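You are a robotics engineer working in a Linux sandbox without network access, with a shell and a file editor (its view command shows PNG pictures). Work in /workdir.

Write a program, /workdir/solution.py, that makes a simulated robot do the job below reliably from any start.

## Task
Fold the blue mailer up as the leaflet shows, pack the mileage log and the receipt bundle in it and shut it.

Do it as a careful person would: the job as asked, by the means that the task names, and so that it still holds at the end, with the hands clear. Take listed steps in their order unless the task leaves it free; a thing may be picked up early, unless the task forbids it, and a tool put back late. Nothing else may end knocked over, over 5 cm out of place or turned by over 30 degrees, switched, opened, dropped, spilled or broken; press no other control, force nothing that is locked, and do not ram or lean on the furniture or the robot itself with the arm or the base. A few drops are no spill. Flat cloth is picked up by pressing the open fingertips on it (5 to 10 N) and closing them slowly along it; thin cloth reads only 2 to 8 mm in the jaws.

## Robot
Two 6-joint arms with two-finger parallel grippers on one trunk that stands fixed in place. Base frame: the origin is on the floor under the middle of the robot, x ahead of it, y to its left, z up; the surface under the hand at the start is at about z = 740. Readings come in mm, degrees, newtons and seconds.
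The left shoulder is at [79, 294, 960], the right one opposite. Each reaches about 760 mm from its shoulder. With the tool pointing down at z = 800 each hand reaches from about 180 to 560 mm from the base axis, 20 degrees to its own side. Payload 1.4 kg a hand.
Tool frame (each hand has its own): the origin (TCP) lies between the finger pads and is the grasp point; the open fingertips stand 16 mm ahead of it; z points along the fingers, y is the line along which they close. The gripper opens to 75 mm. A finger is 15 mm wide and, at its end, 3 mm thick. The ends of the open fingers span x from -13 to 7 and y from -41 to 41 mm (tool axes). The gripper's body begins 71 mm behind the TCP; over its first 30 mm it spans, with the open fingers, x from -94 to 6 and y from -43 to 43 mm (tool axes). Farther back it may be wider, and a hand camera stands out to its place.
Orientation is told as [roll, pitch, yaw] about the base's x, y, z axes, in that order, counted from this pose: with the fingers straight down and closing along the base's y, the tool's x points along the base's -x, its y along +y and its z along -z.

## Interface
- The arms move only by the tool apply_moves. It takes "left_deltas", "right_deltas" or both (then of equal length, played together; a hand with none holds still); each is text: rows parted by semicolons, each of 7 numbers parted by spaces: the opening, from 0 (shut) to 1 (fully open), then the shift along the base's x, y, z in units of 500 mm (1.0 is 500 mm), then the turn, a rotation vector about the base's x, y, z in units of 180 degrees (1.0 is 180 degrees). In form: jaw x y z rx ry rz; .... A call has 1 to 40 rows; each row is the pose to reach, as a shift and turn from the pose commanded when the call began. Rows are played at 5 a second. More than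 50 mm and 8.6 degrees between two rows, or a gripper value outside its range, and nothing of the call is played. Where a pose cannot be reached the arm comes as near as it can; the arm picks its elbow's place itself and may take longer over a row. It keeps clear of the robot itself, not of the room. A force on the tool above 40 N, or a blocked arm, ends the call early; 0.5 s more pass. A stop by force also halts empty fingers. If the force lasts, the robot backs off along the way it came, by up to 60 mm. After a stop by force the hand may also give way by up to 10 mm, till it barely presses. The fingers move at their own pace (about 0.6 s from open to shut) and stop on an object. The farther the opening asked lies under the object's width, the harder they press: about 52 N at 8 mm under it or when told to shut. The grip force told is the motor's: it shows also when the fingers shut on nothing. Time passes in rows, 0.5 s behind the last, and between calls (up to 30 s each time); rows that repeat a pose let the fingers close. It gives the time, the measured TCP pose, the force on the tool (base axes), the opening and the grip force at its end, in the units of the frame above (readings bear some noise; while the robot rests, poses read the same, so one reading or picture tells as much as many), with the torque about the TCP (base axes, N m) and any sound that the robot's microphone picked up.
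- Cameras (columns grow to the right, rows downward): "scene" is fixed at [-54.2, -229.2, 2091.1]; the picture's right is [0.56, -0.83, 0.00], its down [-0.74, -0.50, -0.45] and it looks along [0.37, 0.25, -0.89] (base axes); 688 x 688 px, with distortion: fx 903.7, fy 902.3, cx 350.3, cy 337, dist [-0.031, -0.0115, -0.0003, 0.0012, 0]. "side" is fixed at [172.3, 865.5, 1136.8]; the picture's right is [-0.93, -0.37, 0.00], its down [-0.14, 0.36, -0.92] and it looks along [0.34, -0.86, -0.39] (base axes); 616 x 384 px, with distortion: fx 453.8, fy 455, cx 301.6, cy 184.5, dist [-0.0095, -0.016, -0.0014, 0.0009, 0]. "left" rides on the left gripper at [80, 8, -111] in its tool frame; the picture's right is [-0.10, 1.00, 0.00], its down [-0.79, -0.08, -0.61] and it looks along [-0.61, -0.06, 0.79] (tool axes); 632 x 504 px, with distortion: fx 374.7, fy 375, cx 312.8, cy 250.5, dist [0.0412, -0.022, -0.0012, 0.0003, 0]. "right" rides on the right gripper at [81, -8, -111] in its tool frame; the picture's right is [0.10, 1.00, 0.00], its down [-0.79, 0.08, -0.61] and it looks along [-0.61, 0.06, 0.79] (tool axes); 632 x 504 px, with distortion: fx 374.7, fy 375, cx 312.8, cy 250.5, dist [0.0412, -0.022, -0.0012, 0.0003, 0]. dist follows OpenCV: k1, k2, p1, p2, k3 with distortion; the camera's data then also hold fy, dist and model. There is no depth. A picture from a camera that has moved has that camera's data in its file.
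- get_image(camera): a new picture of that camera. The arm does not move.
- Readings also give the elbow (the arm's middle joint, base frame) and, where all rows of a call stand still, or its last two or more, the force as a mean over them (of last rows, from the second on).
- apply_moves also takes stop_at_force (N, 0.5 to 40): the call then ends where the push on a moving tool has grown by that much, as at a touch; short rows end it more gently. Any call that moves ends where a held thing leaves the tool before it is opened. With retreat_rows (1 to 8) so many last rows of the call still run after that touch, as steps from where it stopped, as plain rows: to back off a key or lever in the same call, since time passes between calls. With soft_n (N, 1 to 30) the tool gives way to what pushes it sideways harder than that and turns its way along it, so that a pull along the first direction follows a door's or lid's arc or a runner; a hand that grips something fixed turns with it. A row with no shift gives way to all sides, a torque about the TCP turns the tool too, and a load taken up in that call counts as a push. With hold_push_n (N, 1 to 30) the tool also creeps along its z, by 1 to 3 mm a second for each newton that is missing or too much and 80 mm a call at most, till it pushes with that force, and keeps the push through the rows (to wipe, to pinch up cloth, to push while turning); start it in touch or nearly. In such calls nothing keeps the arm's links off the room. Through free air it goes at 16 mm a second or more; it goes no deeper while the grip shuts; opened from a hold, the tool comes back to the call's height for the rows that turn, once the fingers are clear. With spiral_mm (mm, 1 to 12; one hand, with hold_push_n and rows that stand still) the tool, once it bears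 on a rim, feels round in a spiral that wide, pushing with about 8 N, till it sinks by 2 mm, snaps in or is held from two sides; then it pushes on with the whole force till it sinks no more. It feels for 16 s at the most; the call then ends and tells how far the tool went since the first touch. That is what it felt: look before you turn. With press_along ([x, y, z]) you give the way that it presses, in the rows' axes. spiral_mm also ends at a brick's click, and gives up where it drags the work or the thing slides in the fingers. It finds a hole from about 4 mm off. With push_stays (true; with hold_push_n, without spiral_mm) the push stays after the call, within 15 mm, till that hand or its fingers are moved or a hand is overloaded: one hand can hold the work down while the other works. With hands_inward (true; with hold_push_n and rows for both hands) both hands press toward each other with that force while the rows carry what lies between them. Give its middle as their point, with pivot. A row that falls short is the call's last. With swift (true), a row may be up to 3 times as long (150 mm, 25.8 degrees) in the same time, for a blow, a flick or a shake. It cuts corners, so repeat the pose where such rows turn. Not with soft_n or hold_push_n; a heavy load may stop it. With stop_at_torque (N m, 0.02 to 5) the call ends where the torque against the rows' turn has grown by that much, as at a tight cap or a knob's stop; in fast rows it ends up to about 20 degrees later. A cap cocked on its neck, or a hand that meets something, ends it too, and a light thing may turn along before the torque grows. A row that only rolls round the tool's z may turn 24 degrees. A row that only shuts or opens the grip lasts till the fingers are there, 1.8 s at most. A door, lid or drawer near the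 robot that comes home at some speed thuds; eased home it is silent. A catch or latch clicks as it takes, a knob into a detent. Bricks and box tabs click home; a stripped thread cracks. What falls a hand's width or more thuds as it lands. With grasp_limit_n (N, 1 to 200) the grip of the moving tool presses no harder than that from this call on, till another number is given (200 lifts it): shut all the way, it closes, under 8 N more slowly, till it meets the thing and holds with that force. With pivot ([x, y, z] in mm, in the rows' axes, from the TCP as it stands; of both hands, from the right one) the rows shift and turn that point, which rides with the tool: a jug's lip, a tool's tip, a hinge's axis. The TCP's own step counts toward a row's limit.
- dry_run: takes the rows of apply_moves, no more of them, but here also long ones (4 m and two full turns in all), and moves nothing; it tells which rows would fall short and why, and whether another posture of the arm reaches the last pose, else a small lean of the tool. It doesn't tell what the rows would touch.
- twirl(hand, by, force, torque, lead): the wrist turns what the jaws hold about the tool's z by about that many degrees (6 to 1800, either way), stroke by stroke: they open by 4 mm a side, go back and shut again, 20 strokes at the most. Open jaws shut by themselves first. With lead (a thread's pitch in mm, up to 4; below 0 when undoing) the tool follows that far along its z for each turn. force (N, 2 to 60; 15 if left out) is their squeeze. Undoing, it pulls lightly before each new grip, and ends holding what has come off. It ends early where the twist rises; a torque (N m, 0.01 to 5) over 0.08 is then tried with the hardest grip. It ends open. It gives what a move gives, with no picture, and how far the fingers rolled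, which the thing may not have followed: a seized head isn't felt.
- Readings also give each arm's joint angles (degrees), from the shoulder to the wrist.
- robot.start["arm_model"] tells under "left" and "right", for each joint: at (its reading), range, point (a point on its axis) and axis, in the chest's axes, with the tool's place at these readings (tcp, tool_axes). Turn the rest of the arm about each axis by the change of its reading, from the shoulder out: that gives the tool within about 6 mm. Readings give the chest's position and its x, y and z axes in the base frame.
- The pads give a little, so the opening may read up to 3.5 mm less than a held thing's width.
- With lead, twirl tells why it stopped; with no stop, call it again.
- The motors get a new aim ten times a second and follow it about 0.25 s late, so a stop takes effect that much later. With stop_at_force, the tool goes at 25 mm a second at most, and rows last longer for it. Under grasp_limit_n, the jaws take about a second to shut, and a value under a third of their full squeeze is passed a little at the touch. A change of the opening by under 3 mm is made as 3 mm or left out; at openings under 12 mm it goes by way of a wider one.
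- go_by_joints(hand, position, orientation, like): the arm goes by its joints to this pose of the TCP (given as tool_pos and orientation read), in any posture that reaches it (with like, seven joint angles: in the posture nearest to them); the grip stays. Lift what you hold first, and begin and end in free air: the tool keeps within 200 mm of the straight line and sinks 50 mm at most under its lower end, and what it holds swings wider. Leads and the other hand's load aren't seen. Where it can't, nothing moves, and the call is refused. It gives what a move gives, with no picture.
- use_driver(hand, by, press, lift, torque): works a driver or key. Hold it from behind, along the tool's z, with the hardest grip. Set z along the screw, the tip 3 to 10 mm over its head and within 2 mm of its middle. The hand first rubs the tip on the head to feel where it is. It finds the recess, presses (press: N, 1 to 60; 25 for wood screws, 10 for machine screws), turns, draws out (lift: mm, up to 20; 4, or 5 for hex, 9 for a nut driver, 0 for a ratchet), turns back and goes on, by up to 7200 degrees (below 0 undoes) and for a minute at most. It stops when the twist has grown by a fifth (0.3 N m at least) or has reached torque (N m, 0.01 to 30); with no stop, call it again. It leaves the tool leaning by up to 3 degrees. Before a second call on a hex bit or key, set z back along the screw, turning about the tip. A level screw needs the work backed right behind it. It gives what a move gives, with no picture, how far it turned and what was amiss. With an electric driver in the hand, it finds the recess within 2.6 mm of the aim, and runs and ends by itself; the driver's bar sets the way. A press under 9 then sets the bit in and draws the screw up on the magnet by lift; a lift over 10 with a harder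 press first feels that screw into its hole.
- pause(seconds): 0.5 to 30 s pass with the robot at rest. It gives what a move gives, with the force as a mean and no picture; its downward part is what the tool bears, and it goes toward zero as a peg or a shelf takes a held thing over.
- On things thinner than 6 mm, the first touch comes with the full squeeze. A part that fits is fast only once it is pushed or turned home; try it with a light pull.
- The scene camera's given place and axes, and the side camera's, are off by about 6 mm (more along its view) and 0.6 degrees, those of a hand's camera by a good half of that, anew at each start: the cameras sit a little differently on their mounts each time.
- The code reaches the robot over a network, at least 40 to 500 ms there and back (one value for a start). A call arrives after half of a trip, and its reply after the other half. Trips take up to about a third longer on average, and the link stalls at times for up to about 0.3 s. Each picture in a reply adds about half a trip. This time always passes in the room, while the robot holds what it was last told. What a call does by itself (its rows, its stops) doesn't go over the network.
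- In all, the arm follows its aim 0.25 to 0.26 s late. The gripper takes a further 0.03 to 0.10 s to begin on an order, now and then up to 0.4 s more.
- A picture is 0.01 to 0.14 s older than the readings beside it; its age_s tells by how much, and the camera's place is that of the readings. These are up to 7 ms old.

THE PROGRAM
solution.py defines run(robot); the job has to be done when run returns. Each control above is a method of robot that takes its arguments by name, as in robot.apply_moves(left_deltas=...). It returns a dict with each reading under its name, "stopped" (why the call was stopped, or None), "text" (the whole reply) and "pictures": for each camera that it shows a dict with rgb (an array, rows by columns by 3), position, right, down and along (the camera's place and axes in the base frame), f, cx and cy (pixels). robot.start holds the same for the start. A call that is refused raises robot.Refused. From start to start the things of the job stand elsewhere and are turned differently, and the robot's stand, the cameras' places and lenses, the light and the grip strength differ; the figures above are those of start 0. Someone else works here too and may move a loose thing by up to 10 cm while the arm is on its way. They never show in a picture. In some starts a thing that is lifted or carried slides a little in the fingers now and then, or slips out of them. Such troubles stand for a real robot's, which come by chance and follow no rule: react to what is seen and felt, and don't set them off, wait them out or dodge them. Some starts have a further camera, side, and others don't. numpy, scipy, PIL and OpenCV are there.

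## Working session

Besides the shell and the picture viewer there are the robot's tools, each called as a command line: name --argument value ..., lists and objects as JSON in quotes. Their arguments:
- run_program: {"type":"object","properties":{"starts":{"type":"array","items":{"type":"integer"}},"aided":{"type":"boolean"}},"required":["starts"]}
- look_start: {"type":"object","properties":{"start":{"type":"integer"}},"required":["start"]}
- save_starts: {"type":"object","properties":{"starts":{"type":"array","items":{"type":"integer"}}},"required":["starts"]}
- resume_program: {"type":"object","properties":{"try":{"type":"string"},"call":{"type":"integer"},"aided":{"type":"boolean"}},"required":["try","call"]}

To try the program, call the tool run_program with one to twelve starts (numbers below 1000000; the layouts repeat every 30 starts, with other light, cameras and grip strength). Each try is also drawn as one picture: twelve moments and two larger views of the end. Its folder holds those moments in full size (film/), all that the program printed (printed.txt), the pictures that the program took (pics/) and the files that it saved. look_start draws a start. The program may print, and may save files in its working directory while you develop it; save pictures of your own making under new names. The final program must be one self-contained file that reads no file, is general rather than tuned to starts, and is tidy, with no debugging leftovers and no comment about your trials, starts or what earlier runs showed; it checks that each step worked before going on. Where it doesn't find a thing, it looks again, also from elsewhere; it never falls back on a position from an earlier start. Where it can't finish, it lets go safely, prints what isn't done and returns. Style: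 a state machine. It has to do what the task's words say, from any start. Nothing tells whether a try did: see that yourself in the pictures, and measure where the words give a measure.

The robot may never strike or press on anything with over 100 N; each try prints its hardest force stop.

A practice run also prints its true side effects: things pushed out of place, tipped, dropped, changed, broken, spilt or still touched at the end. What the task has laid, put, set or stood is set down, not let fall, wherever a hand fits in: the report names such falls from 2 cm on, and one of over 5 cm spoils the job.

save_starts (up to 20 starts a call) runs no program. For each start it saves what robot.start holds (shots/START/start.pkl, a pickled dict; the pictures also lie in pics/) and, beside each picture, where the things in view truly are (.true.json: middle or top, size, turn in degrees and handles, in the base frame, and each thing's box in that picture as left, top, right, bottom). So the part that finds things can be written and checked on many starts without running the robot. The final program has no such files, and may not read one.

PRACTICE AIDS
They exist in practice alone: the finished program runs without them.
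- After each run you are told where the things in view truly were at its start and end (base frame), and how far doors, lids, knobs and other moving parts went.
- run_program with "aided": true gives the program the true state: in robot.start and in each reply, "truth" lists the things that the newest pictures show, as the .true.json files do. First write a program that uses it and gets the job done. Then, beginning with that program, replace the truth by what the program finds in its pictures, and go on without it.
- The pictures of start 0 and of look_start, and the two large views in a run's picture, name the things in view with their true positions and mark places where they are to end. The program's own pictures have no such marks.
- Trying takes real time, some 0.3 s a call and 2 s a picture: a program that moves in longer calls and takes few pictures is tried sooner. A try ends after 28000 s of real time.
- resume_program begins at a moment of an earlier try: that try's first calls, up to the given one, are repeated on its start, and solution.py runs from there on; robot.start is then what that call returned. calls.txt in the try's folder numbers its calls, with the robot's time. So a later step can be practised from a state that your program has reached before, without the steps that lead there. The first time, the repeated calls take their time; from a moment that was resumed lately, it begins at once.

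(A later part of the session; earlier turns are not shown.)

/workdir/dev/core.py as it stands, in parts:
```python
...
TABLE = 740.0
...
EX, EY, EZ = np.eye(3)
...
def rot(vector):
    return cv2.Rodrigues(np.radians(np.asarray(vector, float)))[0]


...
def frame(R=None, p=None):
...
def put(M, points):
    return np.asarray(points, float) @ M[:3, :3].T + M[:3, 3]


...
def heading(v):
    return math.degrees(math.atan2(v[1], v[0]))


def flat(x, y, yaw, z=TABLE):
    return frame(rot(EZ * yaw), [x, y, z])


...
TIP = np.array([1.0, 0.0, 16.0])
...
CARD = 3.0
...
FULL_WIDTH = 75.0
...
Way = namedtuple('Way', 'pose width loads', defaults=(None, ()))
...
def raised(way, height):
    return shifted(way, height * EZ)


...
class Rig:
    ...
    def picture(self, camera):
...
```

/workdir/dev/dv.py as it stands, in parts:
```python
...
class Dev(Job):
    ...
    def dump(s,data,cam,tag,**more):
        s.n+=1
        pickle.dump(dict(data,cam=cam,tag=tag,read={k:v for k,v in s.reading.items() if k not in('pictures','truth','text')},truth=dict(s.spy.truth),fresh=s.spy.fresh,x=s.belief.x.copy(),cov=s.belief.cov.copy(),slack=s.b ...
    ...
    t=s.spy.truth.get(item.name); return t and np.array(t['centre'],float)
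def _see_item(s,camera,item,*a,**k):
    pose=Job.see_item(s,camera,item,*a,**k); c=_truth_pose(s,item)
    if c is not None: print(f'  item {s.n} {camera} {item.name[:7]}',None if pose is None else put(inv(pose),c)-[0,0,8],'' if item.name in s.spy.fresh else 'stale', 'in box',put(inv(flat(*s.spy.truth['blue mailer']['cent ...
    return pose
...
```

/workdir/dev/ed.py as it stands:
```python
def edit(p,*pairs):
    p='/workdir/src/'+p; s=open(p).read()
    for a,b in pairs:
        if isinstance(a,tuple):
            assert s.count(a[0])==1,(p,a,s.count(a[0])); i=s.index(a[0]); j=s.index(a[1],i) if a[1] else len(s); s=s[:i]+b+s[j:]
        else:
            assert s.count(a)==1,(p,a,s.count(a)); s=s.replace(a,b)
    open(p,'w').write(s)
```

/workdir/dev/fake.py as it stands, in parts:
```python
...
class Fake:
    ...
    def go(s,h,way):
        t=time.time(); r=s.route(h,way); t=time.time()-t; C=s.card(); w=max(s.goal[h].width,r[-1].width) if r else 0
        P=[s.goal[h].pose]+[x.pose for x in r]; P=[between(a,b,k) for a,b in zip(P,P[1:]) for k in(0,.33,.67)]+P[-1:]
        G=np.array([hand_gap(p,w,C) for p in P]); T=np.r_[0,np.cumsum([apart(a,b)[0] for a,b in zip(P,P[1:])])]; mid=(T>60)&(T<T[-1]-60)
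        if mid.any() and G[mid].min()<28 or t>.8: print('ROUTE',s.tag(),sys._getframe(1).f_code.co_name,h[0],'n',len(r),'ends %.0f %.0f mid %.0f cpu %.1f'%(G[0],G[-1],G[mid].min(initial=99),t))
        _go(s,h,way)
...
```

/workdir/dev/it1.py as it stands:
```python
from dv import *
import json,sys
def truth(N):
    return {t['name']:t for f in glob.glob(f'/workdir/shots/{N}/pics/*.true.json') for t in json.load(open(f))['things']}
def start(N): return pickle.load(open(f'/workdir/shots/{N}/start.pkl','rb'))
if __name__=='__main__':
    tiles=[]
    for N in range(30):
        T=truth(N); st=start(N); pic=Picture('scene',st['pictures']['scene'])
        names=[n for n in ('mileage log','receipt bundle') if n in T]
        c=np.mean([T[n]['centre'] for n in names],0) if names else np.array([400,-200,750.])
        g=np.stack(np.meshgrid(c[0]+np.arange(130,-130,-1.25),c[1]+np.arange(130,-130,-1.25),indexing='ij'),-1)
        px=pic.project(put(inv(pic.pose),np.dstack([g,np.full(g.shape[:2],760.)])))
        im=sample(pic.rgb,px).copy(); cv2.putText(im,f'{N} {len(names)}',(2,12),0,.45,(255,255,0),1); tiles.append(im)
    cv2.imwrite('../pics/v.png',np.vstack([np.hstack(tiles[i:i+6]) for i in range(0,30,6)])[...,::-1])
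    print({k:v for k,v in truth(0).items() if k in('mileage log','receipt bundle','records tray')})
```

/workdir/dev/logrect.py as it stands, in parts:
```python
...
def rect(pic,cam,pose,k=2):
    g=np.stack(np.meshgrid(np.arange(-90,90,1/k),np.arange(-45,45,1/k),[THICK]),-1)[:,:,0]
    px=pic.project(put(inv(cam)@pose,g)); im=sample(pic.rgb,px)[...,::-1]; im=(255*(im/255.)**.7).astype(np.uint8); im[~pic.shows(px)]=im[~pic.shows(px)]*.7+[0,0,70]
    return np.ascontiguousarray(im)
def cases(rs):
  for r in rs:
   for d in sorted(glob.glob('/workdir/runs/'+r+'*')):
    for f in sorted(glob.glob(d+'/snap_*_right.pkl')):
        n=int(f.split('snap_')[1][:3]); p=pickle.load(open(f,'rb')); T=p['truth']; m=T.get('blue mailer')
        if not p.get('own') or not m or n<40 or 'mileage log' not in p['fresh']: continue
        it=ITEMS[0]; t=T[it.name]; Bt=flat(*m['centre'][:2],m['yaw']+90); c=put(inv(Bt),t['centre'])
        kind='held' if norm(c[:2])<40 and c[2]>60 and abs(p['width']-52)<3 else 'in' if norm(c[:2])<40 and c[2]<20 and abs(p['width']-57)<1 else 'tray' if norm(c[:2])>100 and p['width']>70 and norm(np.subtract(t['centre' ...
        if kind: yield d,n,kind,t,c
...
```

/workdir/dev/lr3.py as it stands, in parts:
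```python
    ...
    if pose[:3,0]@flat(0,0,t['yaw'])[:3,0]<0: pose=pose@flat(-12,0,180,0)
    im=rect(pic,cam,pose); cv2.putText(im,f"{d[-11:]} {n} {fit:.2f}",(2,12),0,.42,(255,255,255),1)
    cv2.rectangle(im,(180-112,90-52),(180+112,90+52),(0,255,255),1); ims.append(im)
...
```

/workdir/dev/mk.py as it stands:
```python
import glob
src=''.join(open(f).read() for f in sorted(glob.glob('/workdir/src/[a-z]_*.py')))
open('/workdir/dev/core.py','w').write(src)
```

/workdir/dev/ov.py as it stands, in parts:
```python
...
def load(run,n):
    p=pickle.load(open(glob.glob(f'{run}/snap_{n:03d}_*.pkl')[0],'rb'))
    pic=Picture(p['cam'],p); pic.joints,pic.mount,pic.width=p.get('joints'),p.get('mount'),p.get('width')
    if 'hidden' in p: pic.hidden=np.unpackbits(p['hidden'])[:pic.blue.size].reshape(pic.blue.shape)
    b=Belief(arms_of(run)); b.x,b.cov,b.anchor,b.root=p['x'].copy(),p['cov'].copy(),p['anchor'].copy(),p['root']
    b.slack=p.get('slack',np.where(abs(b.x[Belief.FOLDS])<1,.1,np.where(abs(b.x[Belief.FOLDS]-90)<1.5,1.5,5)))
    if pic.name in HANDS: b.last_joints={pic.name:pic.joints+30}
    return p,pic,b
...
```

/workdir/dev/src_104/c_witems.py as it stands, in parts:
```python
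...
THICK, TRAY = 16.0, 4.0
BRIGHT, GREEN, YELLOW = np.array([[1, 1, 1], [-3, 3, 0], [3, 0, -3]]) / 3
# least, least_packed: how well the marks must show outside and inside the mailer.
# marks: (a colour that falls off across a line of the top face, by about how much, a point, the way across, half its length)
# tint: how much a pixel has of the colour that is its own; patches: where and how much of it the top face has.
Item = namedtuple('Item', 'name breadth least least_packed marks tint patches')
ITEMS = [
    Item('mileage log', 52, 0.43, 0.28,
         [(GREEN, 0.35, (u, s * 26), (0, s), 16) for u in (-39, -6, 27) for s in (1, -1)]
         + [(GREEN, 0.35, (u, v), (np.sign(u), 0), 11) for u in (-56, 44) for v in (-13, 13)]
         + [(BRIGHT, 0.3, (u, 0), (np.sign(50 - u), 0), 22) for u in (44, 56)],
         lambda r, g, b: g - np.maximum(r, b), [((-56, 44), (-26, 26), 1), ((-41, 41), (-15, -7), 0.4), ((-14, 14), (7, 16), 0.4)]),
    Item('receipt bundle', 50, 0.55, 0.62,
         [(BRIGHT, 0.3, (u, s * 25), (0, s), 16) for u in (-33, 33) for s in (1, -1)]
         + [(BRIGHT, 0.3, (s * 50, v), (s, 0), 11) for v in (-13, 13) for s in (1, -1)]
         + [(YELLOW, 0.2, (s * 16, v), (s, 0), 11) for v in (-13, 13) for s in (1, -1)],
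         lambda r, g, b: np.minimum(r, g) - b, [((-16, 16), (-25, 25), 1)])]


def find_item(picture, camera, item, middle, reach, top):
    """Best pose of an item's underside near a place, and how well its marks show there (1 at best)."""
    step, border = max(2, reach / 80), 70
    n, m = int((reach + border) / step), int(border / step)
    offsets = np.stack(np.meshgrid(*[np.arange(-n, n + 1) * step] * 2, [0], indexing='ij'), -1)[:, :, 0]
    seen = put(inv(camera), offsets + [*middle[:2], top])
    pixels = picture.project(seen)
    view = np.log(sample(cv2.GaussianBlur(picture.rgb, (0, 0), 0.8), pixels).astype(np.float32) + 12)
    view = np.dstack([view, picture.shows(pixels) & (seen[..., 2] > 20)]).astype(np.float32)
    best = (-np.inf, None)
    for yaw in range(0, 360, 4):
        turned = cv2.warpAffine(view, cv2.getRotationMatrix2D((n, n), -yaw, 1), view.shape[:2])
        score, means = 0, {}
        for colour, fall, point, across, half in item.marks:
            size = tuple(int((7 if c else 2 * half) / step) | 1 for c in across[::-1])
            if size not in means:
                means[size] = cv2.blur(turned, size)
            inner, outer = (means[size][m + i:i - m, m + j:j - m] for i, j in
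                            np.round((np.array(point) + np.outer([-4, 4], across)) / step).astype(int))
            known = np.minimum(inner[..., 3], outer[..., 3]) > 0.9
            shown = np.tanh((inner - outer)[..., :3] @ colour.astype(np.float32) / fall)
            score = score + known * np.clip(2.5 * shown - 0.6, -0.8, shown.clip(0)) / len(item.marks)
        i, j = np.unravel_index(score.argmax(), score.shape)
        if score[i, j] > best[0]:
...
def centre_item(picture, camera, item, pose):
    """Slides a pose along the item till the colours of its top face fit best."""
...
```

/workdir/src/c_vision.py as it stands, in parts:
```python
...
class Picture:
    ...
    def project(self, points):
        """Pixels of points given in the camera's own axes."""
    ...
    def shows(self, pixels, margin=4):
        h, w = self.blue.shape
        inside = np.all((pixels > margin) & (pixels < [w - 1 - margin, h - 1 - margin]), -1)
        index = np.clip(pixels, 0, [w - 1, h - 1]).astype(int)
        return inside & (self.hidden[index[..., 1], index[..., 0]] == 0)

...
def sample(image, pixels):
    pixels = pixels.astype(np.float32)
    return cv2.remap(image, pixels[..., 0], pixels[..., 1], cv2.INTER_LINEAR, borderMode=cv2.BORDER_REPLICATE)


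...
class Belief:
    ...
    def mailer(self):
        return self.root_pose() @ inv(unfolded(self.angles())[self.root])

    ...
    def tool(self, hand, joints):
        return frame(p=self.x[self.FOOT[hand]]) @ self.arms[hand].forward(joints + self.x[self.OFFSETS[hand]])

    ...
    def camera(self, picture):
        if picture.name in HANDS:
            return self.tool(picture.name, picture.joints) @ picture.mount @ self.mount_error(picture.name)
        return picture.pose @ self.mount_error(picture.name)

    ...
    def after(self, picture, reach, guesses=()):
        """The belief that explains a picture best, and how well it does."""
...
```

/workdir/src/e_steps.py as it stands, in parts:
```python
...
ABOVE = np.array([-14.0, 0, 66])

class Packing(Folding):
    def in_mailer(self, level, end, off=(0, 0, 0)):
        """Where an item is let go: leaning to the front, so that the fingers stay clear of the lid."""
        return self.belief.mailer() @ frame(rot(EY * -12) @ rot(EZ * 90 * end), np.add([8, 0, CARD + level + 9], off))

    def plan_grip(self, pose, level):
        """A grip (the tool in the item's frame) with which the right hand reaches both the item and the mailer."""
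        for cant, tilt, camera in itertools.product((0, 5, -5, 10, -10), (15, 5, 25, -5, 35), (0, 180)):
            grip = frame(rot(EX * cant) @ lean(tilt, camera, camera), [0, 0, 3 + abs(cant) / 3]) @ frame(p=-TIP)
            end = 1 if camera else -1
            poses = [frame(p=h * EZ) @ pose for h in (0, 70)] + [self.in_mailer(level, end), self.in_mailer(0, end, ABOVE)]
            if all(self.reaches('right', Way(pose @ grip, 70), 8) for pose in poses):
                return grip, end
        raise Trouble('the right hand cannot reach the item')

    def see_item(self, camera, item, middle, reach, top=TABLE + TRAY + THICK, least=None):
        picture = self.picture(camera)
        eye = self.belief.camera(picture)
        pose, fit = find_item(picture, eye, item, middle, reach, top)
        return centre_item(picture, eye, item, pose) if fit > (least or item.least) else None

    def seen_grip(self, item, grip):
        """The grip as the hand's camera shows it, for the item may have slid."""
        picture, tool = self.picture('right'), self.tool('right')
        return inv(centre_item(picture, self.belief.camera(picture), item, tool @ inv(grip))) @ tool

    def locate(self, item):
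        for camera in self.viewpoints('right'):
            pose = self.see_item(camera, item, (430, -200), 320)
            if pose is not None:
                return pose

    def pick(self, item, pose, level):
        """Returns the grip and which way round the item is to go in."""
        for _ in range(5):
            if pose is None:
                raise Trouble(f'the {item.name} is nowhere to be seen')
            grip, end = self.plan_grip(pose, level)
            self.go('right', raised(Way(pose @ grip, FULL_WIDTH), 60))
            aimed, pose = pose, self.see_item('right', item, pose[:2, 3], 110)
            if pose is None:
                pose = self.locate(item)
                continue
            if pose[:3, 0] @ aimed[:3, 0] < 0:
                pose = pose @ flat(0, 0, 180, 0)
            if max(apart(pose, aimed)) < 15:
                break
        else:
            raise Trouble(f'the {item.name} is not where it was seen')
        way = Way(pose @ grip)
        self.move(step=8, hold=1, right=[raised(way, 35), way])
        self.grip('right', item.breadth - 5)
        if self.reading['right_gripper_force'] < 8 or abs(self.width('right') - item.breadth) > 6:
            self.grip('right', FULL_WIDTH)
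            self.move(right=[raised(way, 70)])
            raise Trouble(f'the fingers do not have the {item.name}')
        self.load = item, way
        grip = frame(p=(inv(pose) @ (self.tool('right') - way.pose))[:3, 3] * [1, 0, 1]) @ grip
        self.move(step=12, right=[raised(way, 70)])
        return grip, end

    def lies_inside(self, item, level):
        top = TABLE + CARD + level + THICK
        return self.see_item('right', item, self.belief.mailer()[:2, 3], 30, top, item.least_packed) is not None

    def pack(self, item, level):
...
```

View /workdir/pics/v.png

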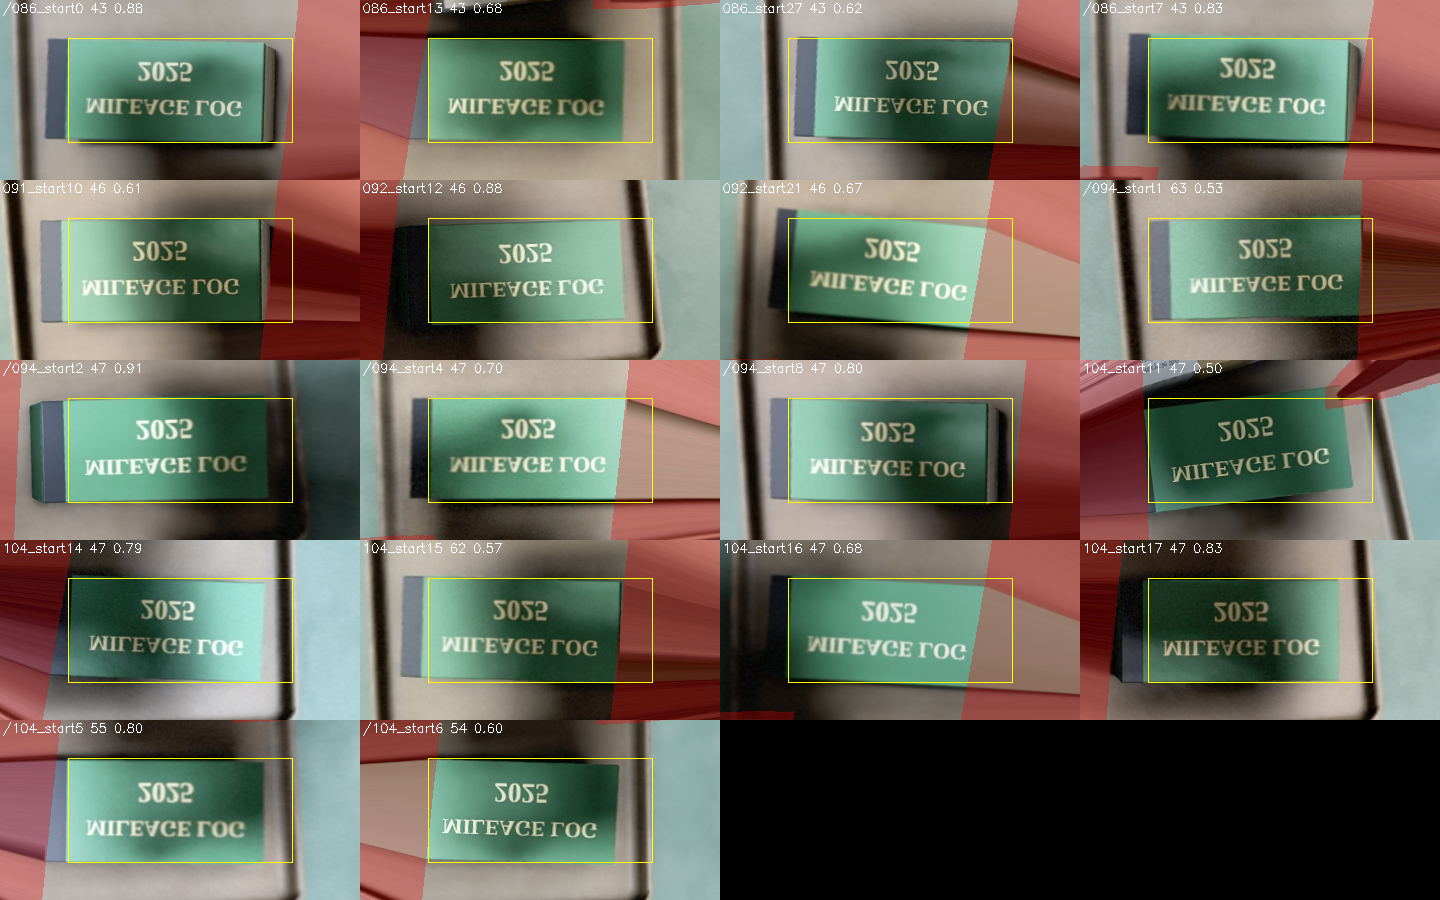

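```bash
cd /workdir/dev; cp -r ../src src_110; python3 - <<'E'
import re
p='/workdir/src/c_witems.py'; s=open(p).read()
i=s.index('# least, least_packed'); 
s=s[:i]+'''# least, least_packed: how well the marks must show outside and inside the mailer.
# marks: (a colour that falls off across a line of the top face, by about how much, a point, the way across, half its length)
Item = namedtuple('Item', 'name breadth least least_packed marks')
ITEMS = [
    Item('mileage log', 52, 0.43, 0.28,
         [(GREEN, 0.3, (u, s * 26), (0, s), 16) for u in (-39, -6, 27) for s in (1, -1)]
         + [(GREEN, 0.3, (u, v), (np.sign(u), 0), 11) for u in (-55, 45) for v in (-13, 13)]
         + [(GREEN, 0.12, (u, v), (0, s), 10) for u, v, s in ((-32, -7, -1), (22, -7, -1), (-32, -15, 1), (22, -15, 1), (-5, 7, 1))]),
    Item('receipt bundle', 50, 0.55, 0.62,
         [(BRIGHT, 0.3, (u, s * 25), (0, s), 16) for u in (-33, 33) for s in (1, -1)]
         + [(BRIGHT, 0.3, (s * 50, v), (s, 0), 11) for v in (-13, 13) for s in (1, -1)]
         + [(YELLOW, 0.2, (s * 16, v), (s, 0), 11) for v in (-13, 13) for s in (1, -1)])]


def find_item(picture, camera, item, near, reach, yaws=range(0, 360, 4)):
    """Best pose of an item's underside in the plane of a pose near it, and how well its marks show there (1 at best)."""
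    step, border = max(2, reach / 80), 70
    n, m = int((reach + border) / step), int(border / step)
    offsets = np.stack(np.meshgrid(*[np.arange(-n, n + 1) * step] * 2, [0], indexing='ij'), -1)[:, :, 0]
    seen = put(inv(camera) @ near, offsets + THICK * EZ)
    pixels = picture.project(seen)
    view = np.log(sample(cv2.GaussianBlur(picture.rgb, (0, 0), 0.8), pixels).astype(np.float32) + 12)
    view = np.dstack([view, picture.shows(pixels) & (seen[..., 2] > 20)]).astype(np.float32)
    best = (-np.inf, None)
    for yaw in yaws:
        turned = cv2.warpAffine(view, cv2.getRotationMatrix2D((n, n), -yaw, 1), view.shape[:2])
        score, means = 0, {}
        for colour, fall, point, across, half in item.marks:
            size = tuple(int((7 if c else 2 * half) / step) | 1 for c in across[::-1])
            if size not in means:
                means[size] = cv2.blur(turned, size)
            inner, outer = (means[size][m + i:i - m, m + j:j - m] for i, j in
                            np.round((np.array(point) + np.outer([-4, 4], across)) / step).astype(int))
            known = np.minimum(inner[..., 3], outer[..., 3]) > 0.9
            shown = np.tanh((inner - outer)[..., :3] @ colour.astype(np.float32) / fall)
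            score = score + known * np.clip(2.5 * shown - 0.6, -0.8, shown.clip(0)) / len(item.marks)
        i, j = np.unravel_index(score.argmax(), score.shape)
        if score[i, j] > best[0]:
            best = (score[i, j], near @ frame(rot(EZ * yaw)) @ frame(p=offsets[i + m, j + m]))
    return best[1], best[0]
'''
open(p,'w').write(s)
E
python3 mk.py
cat > lr4.py <<'E'
from ov import *
from logrect import rect
import pickle
np.set_printoptions(precision=1,suppress=True)
def cases(rs):
  for r in rs:
   for d in sorted(glob.glob('/workdir/runs/'+r+'*')):
    for f in sorted(glob.glob(d+'/snap_*_right.pkl')):
      n=int(f.split('snap_')[1][:3]); p=pickle.load(open(f,'rb')); T=p['truth']; m=T.get('blue mailer')
      if not p.get('own') or not m or n<40: continue
      for lv,it in enumerate(ITEMS):
        if it.name not in p['fresh']: continue
        t=T[it.name]; Bt=flat(*m['centre'][:2],m['yaw']+90); c=put(inv(Bt),t['centre'])
        kind='held' if norm(c[:2])<40 and c[2]>60 and abs(p['width']-it.breadth)<3 else 'in' if norm(c[:2])<40 and c[2]<20+16*lv and abs(p['width']-it.breadth-5)<1 else 'tray' if norm(c[:2])>100 and p['width']>70 and norm(np.subtract(t['centre'],p['read']['right_tool_pos'])[:2])<50 else None
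        if kind: yield d,n,kind,lv,t,c
if not os.path.exists('itemcases.pkl'): pickle.dump(list(cases(['08','09','1'])),open('itemcases.pkl','wb'))
C=pickle.load(open('itemcases.pkl','rb'))
LV,K=int(sys.argv[1]),sys.argv[2]; it=ITEMS[LV]; ims=[]; o=[]
for d,n,kind,lv,t,c in C:
    if lv!=LV or kind!=K: continue
    p,pic,b=load(d,n)
    if kind!='tray': b,_=b.after(pic,25)
    cam=b.camera(pic); B=b.mailer()
    if kind=='tray': pose,fit=find_item(pic,cam,it,flat(*t['centre'][:2],0,TABLE+TRAY),110)
    if kind=='in': pose,fit=find_item(pic,cam,it,B@frame(p=[0,0,CARD+THICK*lv]),30)
    if kind=='held':
        tip=put(b.tool('right',pic.joints),TIP); near=frame(B[:3,:3]@rot(EY*-12)@rot(EZ*90),tip)@frame(p=[0,0,-3])
        pose,fit=find_item(pic,cam,it,near,25,(0,180))
    dy=(heading(pose[:3,0])-t['yaw']+90)%360-90
    e=put(inv(B)@pose,[0,0,8])[1]-c[1] if kind!='tray' else put(inv(pose),t['centre'])[0]
    o.append(f"{d.split('start')[-1]}:{fit:.2f}/{dy:.0f}/{e:+.0f}")
    im=rect(pic,cam,pose); h=56 if lv==0 else 50; cv2.rectangle(im,(180-2*h,90-52),(180+2*h,90+52),(0,255,255),1)
    cv2.putText(im,f"{d[-11:]} {n} {fit:.2f}",(2,12),0,.42,(255,255,255),1); ims.append(cv2.resize(im,(240,120),interpolation=cv2.INTER_AREA))
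print('  '.join(o)); ims=ims[-36:]
while len(ims)%6: ims.append(ims[0]*0)
cv2.imwrite('/workdir/pics/v.png',np.vstack([np.hstack(ims[i:i+6]) for i in range(0,len(ims),6)]))
E
time python3 lr4.py 0 tray
```

```text
0:0.80/180/-0  13:0.76/179/-6  27:0.63/179/-10  7:0.78/183/-12  10:0.72/181/-4  13:0.73/178/-8  27:0.58/183/-10  12:0.74/178/-6  13:0.71/182/-8  13:0.72/182/-10  21:0.63/182/+2  1:0.60/183/-2  2:0.91/183/-8  2:0.84/183/-2  4:0.70/182/-8  8:0.78/179/-14  2:0.91/183/-8  11:0.69/180/-2  11:0.83/180/-6  14:0.77/178/-4  14:0.76/178/-6  15:0.71/179/+0  15:0.75/183/+4  15:0.73/179/+4  15:0.75/179/+0  15:0.74/179/+4  15:0.71/179/+0  15:0.75/179/+4  15:0.74/179/-2  15:0.75/179/+4  15:0.72/179/+6  15:0.69/179/-2  15:0.75/179/+4  15:0.75/179/+0  15:0.75/179/+4  15:0.75/179/+0  15:0.71/179/+0  15:0.74/179/+4  15:0.70/179/-2  15:0.73/179/+4  15:0.80/179/+0  15:0.71/179/+0  15:0.76/179/+4  15:0.73/179/+4  15:0.77/179/-2  15:0.75/183/+4  16:0.69/182/+6  17:0.82/182/-2  5:0.88/180/+4  6:0.60/178/-2
real	0m8.676s
user	0m8.740s
sys	0m0.140s
```

View /workdir/pics/v.png

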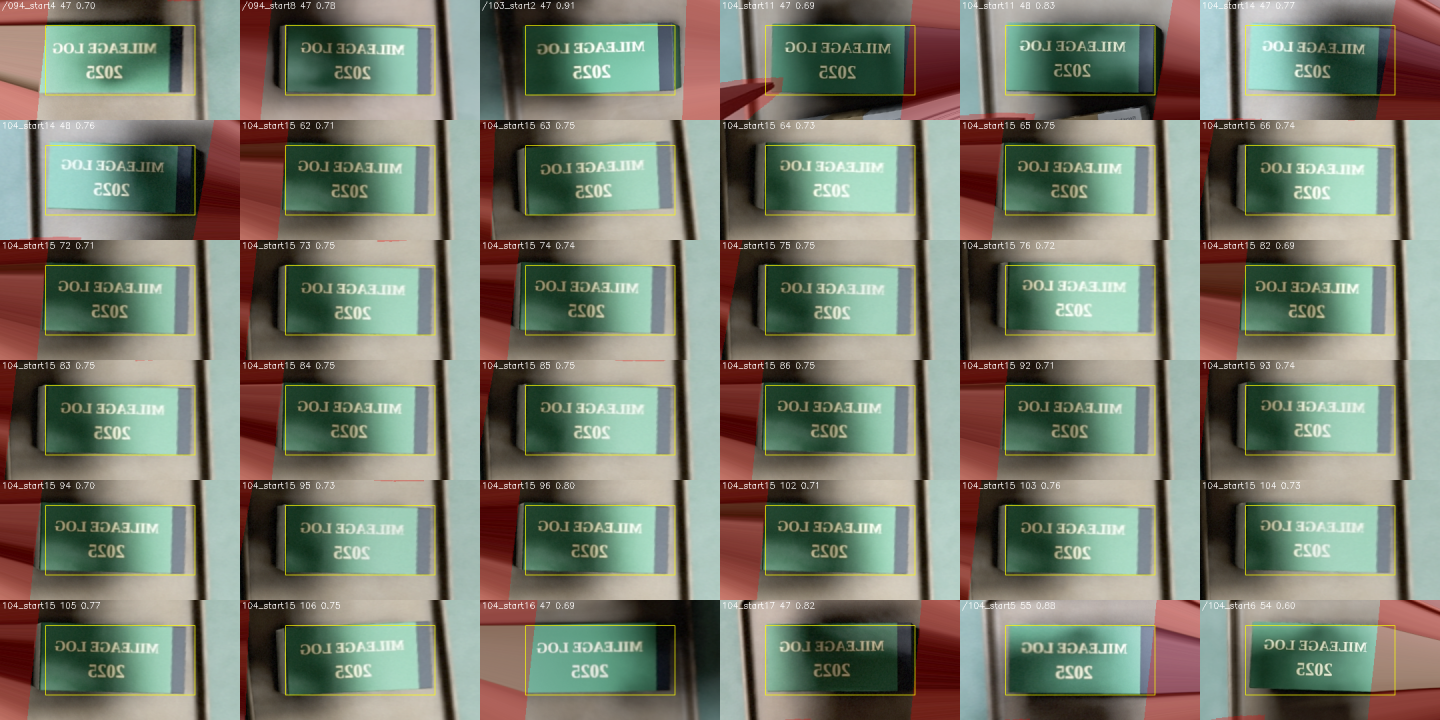

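```bash
cd /workdir/dev; python3 lr4.py 0 held; cp ../pics/v.png ../pics/a.png; python3 lr4.py 0 in; python3 -c "
import cv2,numpy as np
cv2.imwrite('/workdir/pics/v.png',np.vstack([cv2.imread('/workdir/pics/a.png'),cv2.imread('/workdir/pics/v.png')]))"
```

```text
0:0.21/180/-2  13:0.35/183/-7  27:0.30/180/-10  7:0.46/179/-3  10:0.49/180/-4  13:0.46/181/-5  27:0.27/183/-12  12:0.32/178/-9  13:0.31/182/-7  21:0.38/175/-4  1:0.24/180/-9  4:0.33/181/-3  8:0.41/178/-10  2:0.37/181/-6  2:0.37/182/-3  11:0.26/179/-5  11:0.26/179/-5  14:0.28/178/-5  14:0.30/178/-13  16:0.44/178/-5  16:0.43/178/-4  17:0.38/182/-5  17:0.40/183/-8  5:0.41/183/-4  5:0.41/183/-4  6:0.25/186/-3  6:0.19/186/-9
0:0.55/182/+2  13:0.65/180/+1  27:0.55/177/+0  7:0.45/185/-0  10:0.47/178/-1  13:0.50/182/+10  27:0.49/180/-1  12:0.71/178/+2  13:0.74/179/+0  21:0.44/177/-0  1:0.47/176/+1  4:0.49/179/+1  8:0.62/179/+2  2:0.78/183/-3  11:0.67/181/-1  14:0.59/181/-0  16:0.46/174/-2  17:0.58/183/+3  5:0.67/181/-2  6:0.57/181/+8
```

View /workdir/pics/v.png

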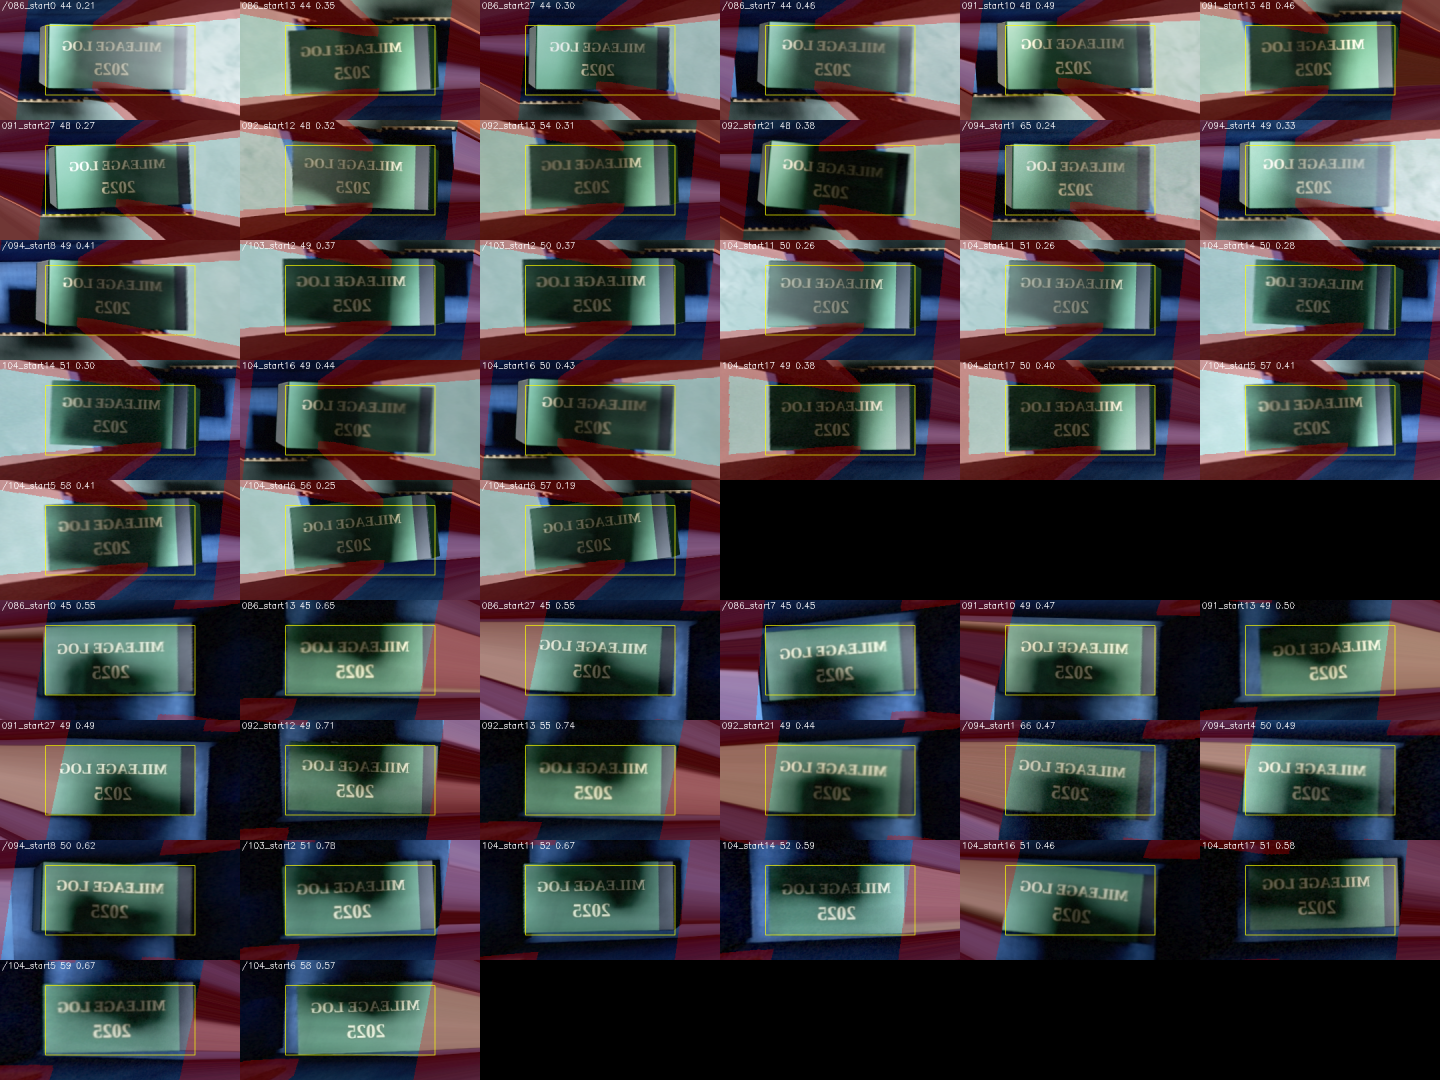

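```bash
cd /workdir; grep -h '^  held' runs/104*/log.txt | cut -c1-120; cd dev; python3 - <<'E'
from ed import edit
edit('c_witems.py',("""(22, -15, 1), (-5, 7, 1))]),""","""(22, -15, 1), (-5, 7, 1))]
         + [(GREEN, 0.12, (-5 + s * 14, 11), (-s, 0), 4) for s in (1, -1)]),"""))
E
python3 mk.py; sed -i 's/@frame(p=\[0,0,-3\])/@frame(p=[0,0,-float(os.environ.get("Z",3))])/' lr4.py; for z in 3 9; do Z=$z python3 lr4.py 0 held; Z=$z python3 lr4.py 1 held; done; python3 lr4.py 0 in;  python3 lr4.py 1 in; python3 lr4.py 0 tray; python3 lr4.py 1 tray
```

```text
  held 51 mileage moved [-7. -0. -0.] truth in new frame [-8.8  3.2 -2.7] 
  held 58 receipt moved [-1.  0. -0.] truth in new frame [ 2.2 -3.9 -2.5] 
  held 51 mileage moved [25.  0. -0.] truth in new frame [12.9 -2.  -6.9] 
  held 64 receipt moved [ 2. -0. -0.] truth in new frame [-0.1  1.6 -6.5] 
  held 50 mileage moved [-13.   0.   0.] truth in new frame [-3.  -3.7 -4.9] 
  held 57 receipt moved [-0. -0. -0.] truth in new frame [ 1.7  4.  -6.9] 
  held 50 mileage moved [11. -0. -0.] truth in new frame [16.   7.3 -6.6] 
  held 57 receipt moved [-1.  0. -0.] truth in new frame [ 1.7  7.6 -5.6] 
  held 58 mileage moved [-0. -0. -0.] truth in new frame [ 2.1 -2.9 -1.7] 
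  held 65 receipt moved [-1.  0. -0.] truth in new frame [ 1.1 -2.3 -2.5] 
  held 57 mileage moved [15. -0. -0.] truth in new frame [14.2 -2.6 -4.3] 
  held 64 receipt moved [ 5.  0. -0.] truth in new frame [ 2.6  1.7 -5.6] 
0:0.22/-0/-16  13:0.43/183/-7  27:0.33/180/-10  7:0.50/179/-3  10:0.48/180/-2  13:0.51/181/-5  27:0.29/183/-10  12:0.37/178/-9  13:0.38/182/-7  21:0.43/175/-4  1:0.29/180/-9  4:0.29/181/-3  8:0.41/178/-10  2:0.42/181/-6  2:0.41/182/-3  11:0.27/179/-5  11:0.27/179/-5  14:0.32/178/-7  14:0.32/178/-13  16:0.47/178/-3  16:0.43/178/-4  17:0.44/182/-5  17:0.46/183/-8  5:0.46/183/-4  5:0.47/183/-4  6:0.27/186/-3  6:0.23/186/-9
0:0.46/182/-7  27:0.43/-3/-7  7:0.38/180/-9  10:0.43/181/-2  13:0.43/-1/-7  27:0.41/180/-12  12:0.46/179/-13  13:0.44/179/-7  21:0.43/176/-6  1:0.48/178/-3  4:0.38/183/-6  8:0.40/181/-12  2:0.43/180/-11  2:0.43/180/-9  11:0.41/1/-6  11:0.41/181/-6  14:0.36/181/-5  14:0.40/2/-12  16:0.43/-2/-5  16:0.43/-2/-5  17:0.43/1/-7  17:0.43/1/-6  5:0.41/1/-8  5:0.33/181/-7  6:0.43/-1/-5  6:0.43/-1/-7
0:0.34/180/+4  13:0.53/183/-1  27:0.51/180/-0  7:0.52/179/+5  10:0.55/180/+2  13:0.57/181/+1  27:0.53/183/-2  12:0.44/178/-1  13:0.45/182/+1  21:0.50/175/+2  1:0.44/180/-1  4:0.35/181/+3  8:0.51/178/-2  2:0.41/181/+2  2:0.40/182/+7  11:0.27/179/+3  11:0.26/179/+3  14:0.47/178/+1  14:0.47/178/-5  16:0.52/178/+3  16:0.52/178/+4  17:0.46/182/-1  17:0.49/183/-4  5:0.48/183/+4  5:0.49/183/+4  6:0.43/186/+3  6:0.40/186/-5
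0:0.54/182/+1  27:0.44/-3/+1  7:0.37/-0/-1  10:0.44/1/+2  13:0.45/-1/+1  27:0.44/180/-2  12:0.52/-1/-5  13:0.42/179/-1  21:0.43/176/+2  1:0.60/178/+5  4:0.43/183/-0  8:0.44/181/-4  2:0.45/180/-3  2:0.45/-0/-1  11:0.40/181/+2  11:0.40/181/+2  14:0.41/1/+3  14:0.42/182/-4  16:0.45/178/+1  16:0.45/-2/+1  17:0.44/1/-1  17:0.44/181/-0  5:0.35/1/-2  5:0.35/181/-1  6:0.44/179/+1  6:0.44/-1/-1
0:0.60/182/+2  13:0.68/180/+1  27:0.59/177/+0  7:0.51/185/-0  10:0.53/178/-1  13:0.45/182/-2  27:0.54/180/-1  12:0.73/178/+2  13:0.77/179/+0  21:0.50/177/-0  1:0.52/176/+1  4:0.54/179/+1  8:0.63/179/+0  2:0.80/183/-3  11:0.69/181/-1  14:0.63/181/-0  16:0.52/174/-2  17:0.60/183/+3  5:0.70/181/-2  6:0.51/177/+3
0:0.98/3/+1  27:0.99/0/+1  7:0.98/2/+1  10:0.99/183/-1  13:0.99/0/+2  27:0.99/181/+0  12:0.98/181/-1  13:0.99/0/+1  21:0.99/182/-1  1:0.91/1/+1  4:0.98/184/+1  8:0.99/182/-1  2:0.99/2/-1  11:0.99/1/+2  14:0.97/186/-2  16:0.99/181/-1  17:0.94/180/+3  5:0.99/179/+1  6:0.99/2/-0
0:0.81/180/-0  13:0.79/179/-6  27:0.63/179/-2  7:0.79/183/-12  10:0.71/181/-2  13:0.75/178/-8  27:0.59/179/-2  12:0.75/178/-6  13:0.74/182/-8  13:0.75/178/-6  21:0.62/178/+4  1:0.63/183/-2  2:0.92/183/-8  2:0.84/183/-2  4:0.72/182/-2  8:0.80/179/-14  2:0.91/183/-8  11:0.72/180/-2  11:0.84/180/-6  14:0.79/178/-4  14:0.77/182/-6  15:0.72/179/+0  15:0.77/179/+4  15:0.73/179/+6  15:0.76/179/+0  15:0.75/179/+4  15:0.73/179/+0  15:0.77/179/+4  15:0.72/183/-2  15:0.77/179/+4  15:0.73/179/+6  15:0.69/179/+4  15:0.77/179/+4  15:0.75/179/+0  15:0.77/179/+4  15:0.75/179/+0  15:0.72/179/+0  15:0.76/179/+4  15:0.71/179/+2  15:0.75/179/+4  15:0.80/179/+0  15:0.72/179/+0  15:0.78/179/+4  15:0.73/179/+4  15:0.74/179/+0  15:0.76/179/+4  16:0.72/182/+6  17:0.83/182/-2  5:0.89/180/+4  6:0.64/178/-2
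0:0.76/178/+0  13:0.77/183/-6  27:0.86/184/-4  7:0.93/180/-6  10:0.91/182/+2  13:0.78/-1/+10  13:0.77/182/-10  27:0.78/180/+6  12:0.81/179/-10  12:0.96/181/-2  13:0.73/179/-10  21:0.83/-1/-2  1:0.86/0/+2  4:0.79/183/+2  8:0.95/0/+8  2:0.91/180/-8  11:0.92/185/-6  14:0.76/-1/+4  14:0.77/181/-4  16:0.86/-1/-8  17:0.78/183/-2  5:0.80/177/+4  6:0.63/179/-8
```

```bash
cd /workdir/dev; python3 - <<'E'
from ed import edit
edit('e_steps.py',
("""    def see_item(self, camera, item, middle, reach, top=TABLE + TRAY + THICK, least=None):
        picture = self.picture(camera)
        eye = self.belief.camera(picture)
        pose, fit = find_item(picture, eye, item, middle, reach, top)
        return centre_item(picture, eye, item, pose) if fit > (least or item.least) else None

    def seen_grip(self, item, grip):
        \"\"\"The grip as the hand's camera shows it, for the item may have slid.\"\"\"
        picture, tool = self.picture('right'), self.tool('right')
        return inv(centre_item(picture, self.belief.camera(picture), item, tool @ inv(grip))) @ tool
""","""    def see_item(self, camera, item, near, reach, least, yaws=range(0, 360, 4)):
        picture = self.picture(camera)
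        pose, fit = find_item(picture, self.belief.camera(picture), item, near, reach, yaws)
        return pose if fit > least else None

    def seen_grip(self, item, grip):
        \"\"\"The grip as the hand's camera shows it, for the item may have slid lengthwise. It hangs a little low.\"\"\"
        assumed = self.tool('right') @ inv(grip)
        pose = self.see_item('right', item, assumed @ frame(p=-5 * EZ), 26, 0.22, (0, 180))
        return grip if pose is None else frame(p=-(inv(assumed) @ pose)[0, 3] * EX) @ grip
"""),
("self.see_item(camera, item, (430, -200), 320)","self.see_item(camera, item, flat(430, -200, 0, TABLE + TRAY), 320, item.least)"),
("""            poses = [frame(p=h * EZ) @ pose for h in (0, 70)] + [self.in_mailer(level, end), self.in_mailer(0, end, ABOVE)]
""","""            poses = [pose, frame(p=70 * EZ) @ pose, viewing(pose, end), self.in_mailer(level, end), self.in_mailer(0, end, ABOVE)]
"""),
("""            self.go('right', raised(Way(pose @ grip, FULL_WIDTH), 60))
            aimed, pose = pose, self.see_item('right', item, pose[:2, 3], 110)
""","""            self.go('right', Way(viewing(pose, end) @ grip, FULL_WIDTH))
            aimed, pose = pose, self.see_item('right', item, pose, 110, item.least)
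"""),
("""        top = TABLE + CARD + level + THICK
        return self.see_item('right', item, self.belief.mailer()[:2, 3], 30, top, item.least_packed) is not None
""","""        return self.see_item('right', item, frame(p=(CARD + level) * EZ) @ self.belief.mailer(), 30, item.least_packed) is not None
"""),
("""class Packing(Folding):
""","""def viewing(pose, end):
    \"\"\"Up from an item and back toward the hand's camera, so that all of it shows.\"\"\"
    return pose @ frame(p=[-28 * end, 0, 60])


class Packing(Folding):
"""))
edit('c_witems.py',("near, reach, yaws=range(0, 360, 4)):","near, reach, yaws):"))
E
python3 mk.py; sed -i 's/def _see_item(s,camera,item,\*a,\*\*k):/def _see_item(s,camera,item,*a,**k):/' dv.py; grep -n "item" fake.py | head; ls ../shots | tr '\n' ' '; cat it2.py
```

```text
57:D.see_item=lambda s,c,it,*a,**k:flat(*TR[it.name]['centre'][:2],TR[it.name]['yaw'],744)
76:if os.environ.get('MARG'): print(' | '.join(f'{k[0]} {k[1]} {k[2]} m{v[0]:.0f}(j{v[1]}) e{v[2]:.0f}' for k,v in MARG.items() if k[0] in os.environ['MARG'].split(',') and (v[0]<12 or v[2]<55) and k[1]!='park'))
0 1 10 11 12 13 14 15 16 17 18 19 2 20 21 22 23 24 25 26 27 28 29 3 4 5 6 7 8 9 from it1 import *
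for N in range(30):
    T=truth(N); st=start(N); o=f'{N:2d}'
    for cam in ('scene','right'):
        pic=Picture(cam,st['pictures'][cam]); t0=time.time()
        if cam=='right': pic.hide([put(inv(pic.pose)@frame(from_rpy(st['right_orientation']),st['right_tool_pos']),h) for h in hand_hulls(75)[:3]])
        for it in ITEMS:
            P,s=find_item(pic,pic.pose,it,(430,-200),260); t=T[it.name]
            d=P[:2,3]-t['centre'][:2]
            o+=f" | {s:.2f} {d[0]:4.0f} {d[1]:4.0f} {(heading(P[:3,0])-t['yaw']+90)%180-90:3.0f}"
    print(o,round(time.time()-t0,1))
```

```bash
cd /workdir/dev; cat > it3.py <<'E'
from it1 import *
for N in range(30):
    T=truth(N); st=start(N); o=f'{N:2d}'
    for cam in ('scene',):
        pic=Picture(cam,st['pictures'][cam]); t0=time.time()
        for it in ITEMS:
            P,s=find_item(pic,pic.pose,it,flat(430,-200,0,744),320,range(0,360,4)); t=T[it.name]
            d=P[:2,3]-t['centre'][:2]
            o+=f" | {s:.2f} {d[0]:4.0f} {d[1]:4.0f} {(heading(P[:3,0])-t['yaw']+90)%360-90:3.0f}"
            u=pic.project(put(inv(pic.pose),t['centre'])).round().astype(int); p2=Picture(cam,st['pictures'][cam]); cv2.circle(p2.hidden,tuple(u),30,1,-1)
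            o+=f" ({find_item(p2,pic.pose,it,flat(430,-200,0,744),320,range(0,360,4))[1]:.2f})"
    print(o,end='\n' if N%2 else '    ')
E
time python3 it3.py; cat > it4.py <<'E'
from ov import *
# scene pictures in runs just before the pick
for d in sorted(glob.glob('/workdir/runs/104*')+glob.glob('/workdir/runs/094*')):
    L=open(d+'/log.txt').read(); o=d[-11:]; k=0
    for f in sorted(glob.glob(d+'/snap_*_scene.pkl')):
        n=int(f.split('snap_')[1][:3]); p=pickle.load(open(f,'rb'))
        if not p.get('own') or n<40 or abs(p['read']['right_tool_pos'][1]+430)>15: continue
        if p['truth']['mileage log']['centre'][1]>20 and p['truth']['receipt bundle']['centre'][1]>20: break
        k+=1
        if k%2 or k>6: continue
        p,pic,b=load(d,n)
        for it in ITEMS:
            t=p['truth'][it.name]; P,s=find_item(pic,b.camera(pic),it,flat(430,-200,0,744),320,range(0,360,4))
            o+=f" | {it.name[0]}{'*' if t['centre'][1]>20 else ''} {s:.2f} {norm(P[:2,3]-t['centre'][:2]):.0f}"
    print(o)
E
time python3 it4.py
```

```text
 0 | 0.73   10   -5 180 (0.17) | 0.82   10   -8 181 (0.44)     1 | 0.53  -11   -0 183 (0.15) | 0.24 -140 -133 164 (0.24)
 2 | 0.85    9   -9 179 (0.16) | 0.95   10  -12 184 (0.45)     3 | 0.77   -5   12 180 (0.11) | 0.39   22  -72 189 (0.39)
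 4 | 0.18   -0   -0 174 (0.13) | 0.70    1    7 183 (0.44)     5 | 0.13  -27  -16 124 (0.15) | 0.46    3  143 257 (0.46)
 6 | 0.37   13    4 178 (0.17) | 0.54    9    4 187 (0.33)     7 | 0.73    9    7 179 (0.14) | 0.77    7    2   0 (0.42)
 8 | 0.74    7    6 179 (0.06) | 0.78    3    3 180 (0.34)     9 | 0.76  -15    2 176 (0.20) | 0.88  -16    0 181 (0.32)
10 | 0.65   -1   -3 181 (0.15) | 0.84    2   -1  -2 (0.40)    11 | 0.82   -1   -6 180 (0.18) | 0.86   -1   -5   1 (0.37)
12 | 0.77   12   -8 178 (0.16) | 0.87   10   -9 183 (0.40)    13 | 0.86   -1   -9 178 (0.13) | 0.93    0   -9 179 (0.37)
14 | 0.80   12    9 178 (0.38) | 0.77   14   14  -1 (0.54)    15 | 0.08  -39  -10 139 (0.09) | 0.94    1   18 180 (0.39)
16 | 0.75  -14   19 182 (0.30) | 0.87  -16   18 179 (0.45)    17 | 0.79   -7   -5 178 (0.10) | 0.81   -5   -2 179 (0.45)
18 | 0.66    7    0 179 (0.21) | 0.87    6    1 180 (0.43)    19 | 0.79    5    0 181 (0.12) | 0.92    4    1  -2 (0.49)
20 | 0.65   13   -1 181 (0.21) | 0.87   12   -1  -2 (0.39)    21 | 0.75   -6   -8 178 (0.11) | 0.84   -6   -8  -1 (0.44)
22 | 0.69   -3   11 178 (0.23) | 0.87   -8   12 183 (0.46)    23 | 0.18  -16   -1 188 (0.17) | 0.32 -109   92 -23 (0.32)
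24 | 0.06   64  317 141 (0.06) | 0.33 -194 -135 138 (0.33)    25 | 0.75   -9  -10 175 (0.14) | 0.94   -8   -7  -0 (0.52)
26 | 0.07  261  290 156 (0.07) | 0.92   -4    2 181 (0.43)    27 | 0.83    1    0 179 (0.11) | 0.86   -0   -1 180 (0.46)
28 | 0.69   -7    5 180 (0.14) | 0.90   -8    6   1 (0.39)    29 | 0.84   -8   10 180 (0.09) | 0.95   -8   12   1 (0.40)
/094_start1 | m 0.74 3 | r 0.88 5 | m 0.75 3 | r 0.88 5
/094_start2 | m 0.83 12 | r 0.80 11
094_start20
/094_start3
/094_start4 | m 0.73 11 | r 0.79 8 | m* 0.15 61 | r 0.78 10
/094_start8 | m 0.71 14 | r 0.77 10 | m* 0.20 68 | r 0.80 10
104_start11 | m 0.78 5 | r 0.87 5 | m* 0.19 54 | r 0.85 5
104_start14 | m 0.76 3 | r 0.63 4 | m* 0.16 5 | r 0.62 3
104_start15 | m 0.75 5 | r 0.67 5 | m 0.76 5 | r 0.66 5 | m 0.76 5 | r 0.66 5
104_start16 | m 0.80 6 | r 0.88 7 | m* 0.17 46 | r 0.88 7
104_start17 | m 0.75 4 | r 0.88 4 | m* 0.18 49 | r 0.88 4
/104_start5 | m 0.83 7 | r 0.84 10 | m 0.82 7 | r 0.83 10
/104_start6 | m 0.75 2 | r 0.86 5 | m 0.75 2 | r 0.88 5
/104_start9
real	0m29.818s
user	0m29.842s
sys	0m0.088s

real	0m11.653s
user	0m11.519s
sys	0m0.236s
```

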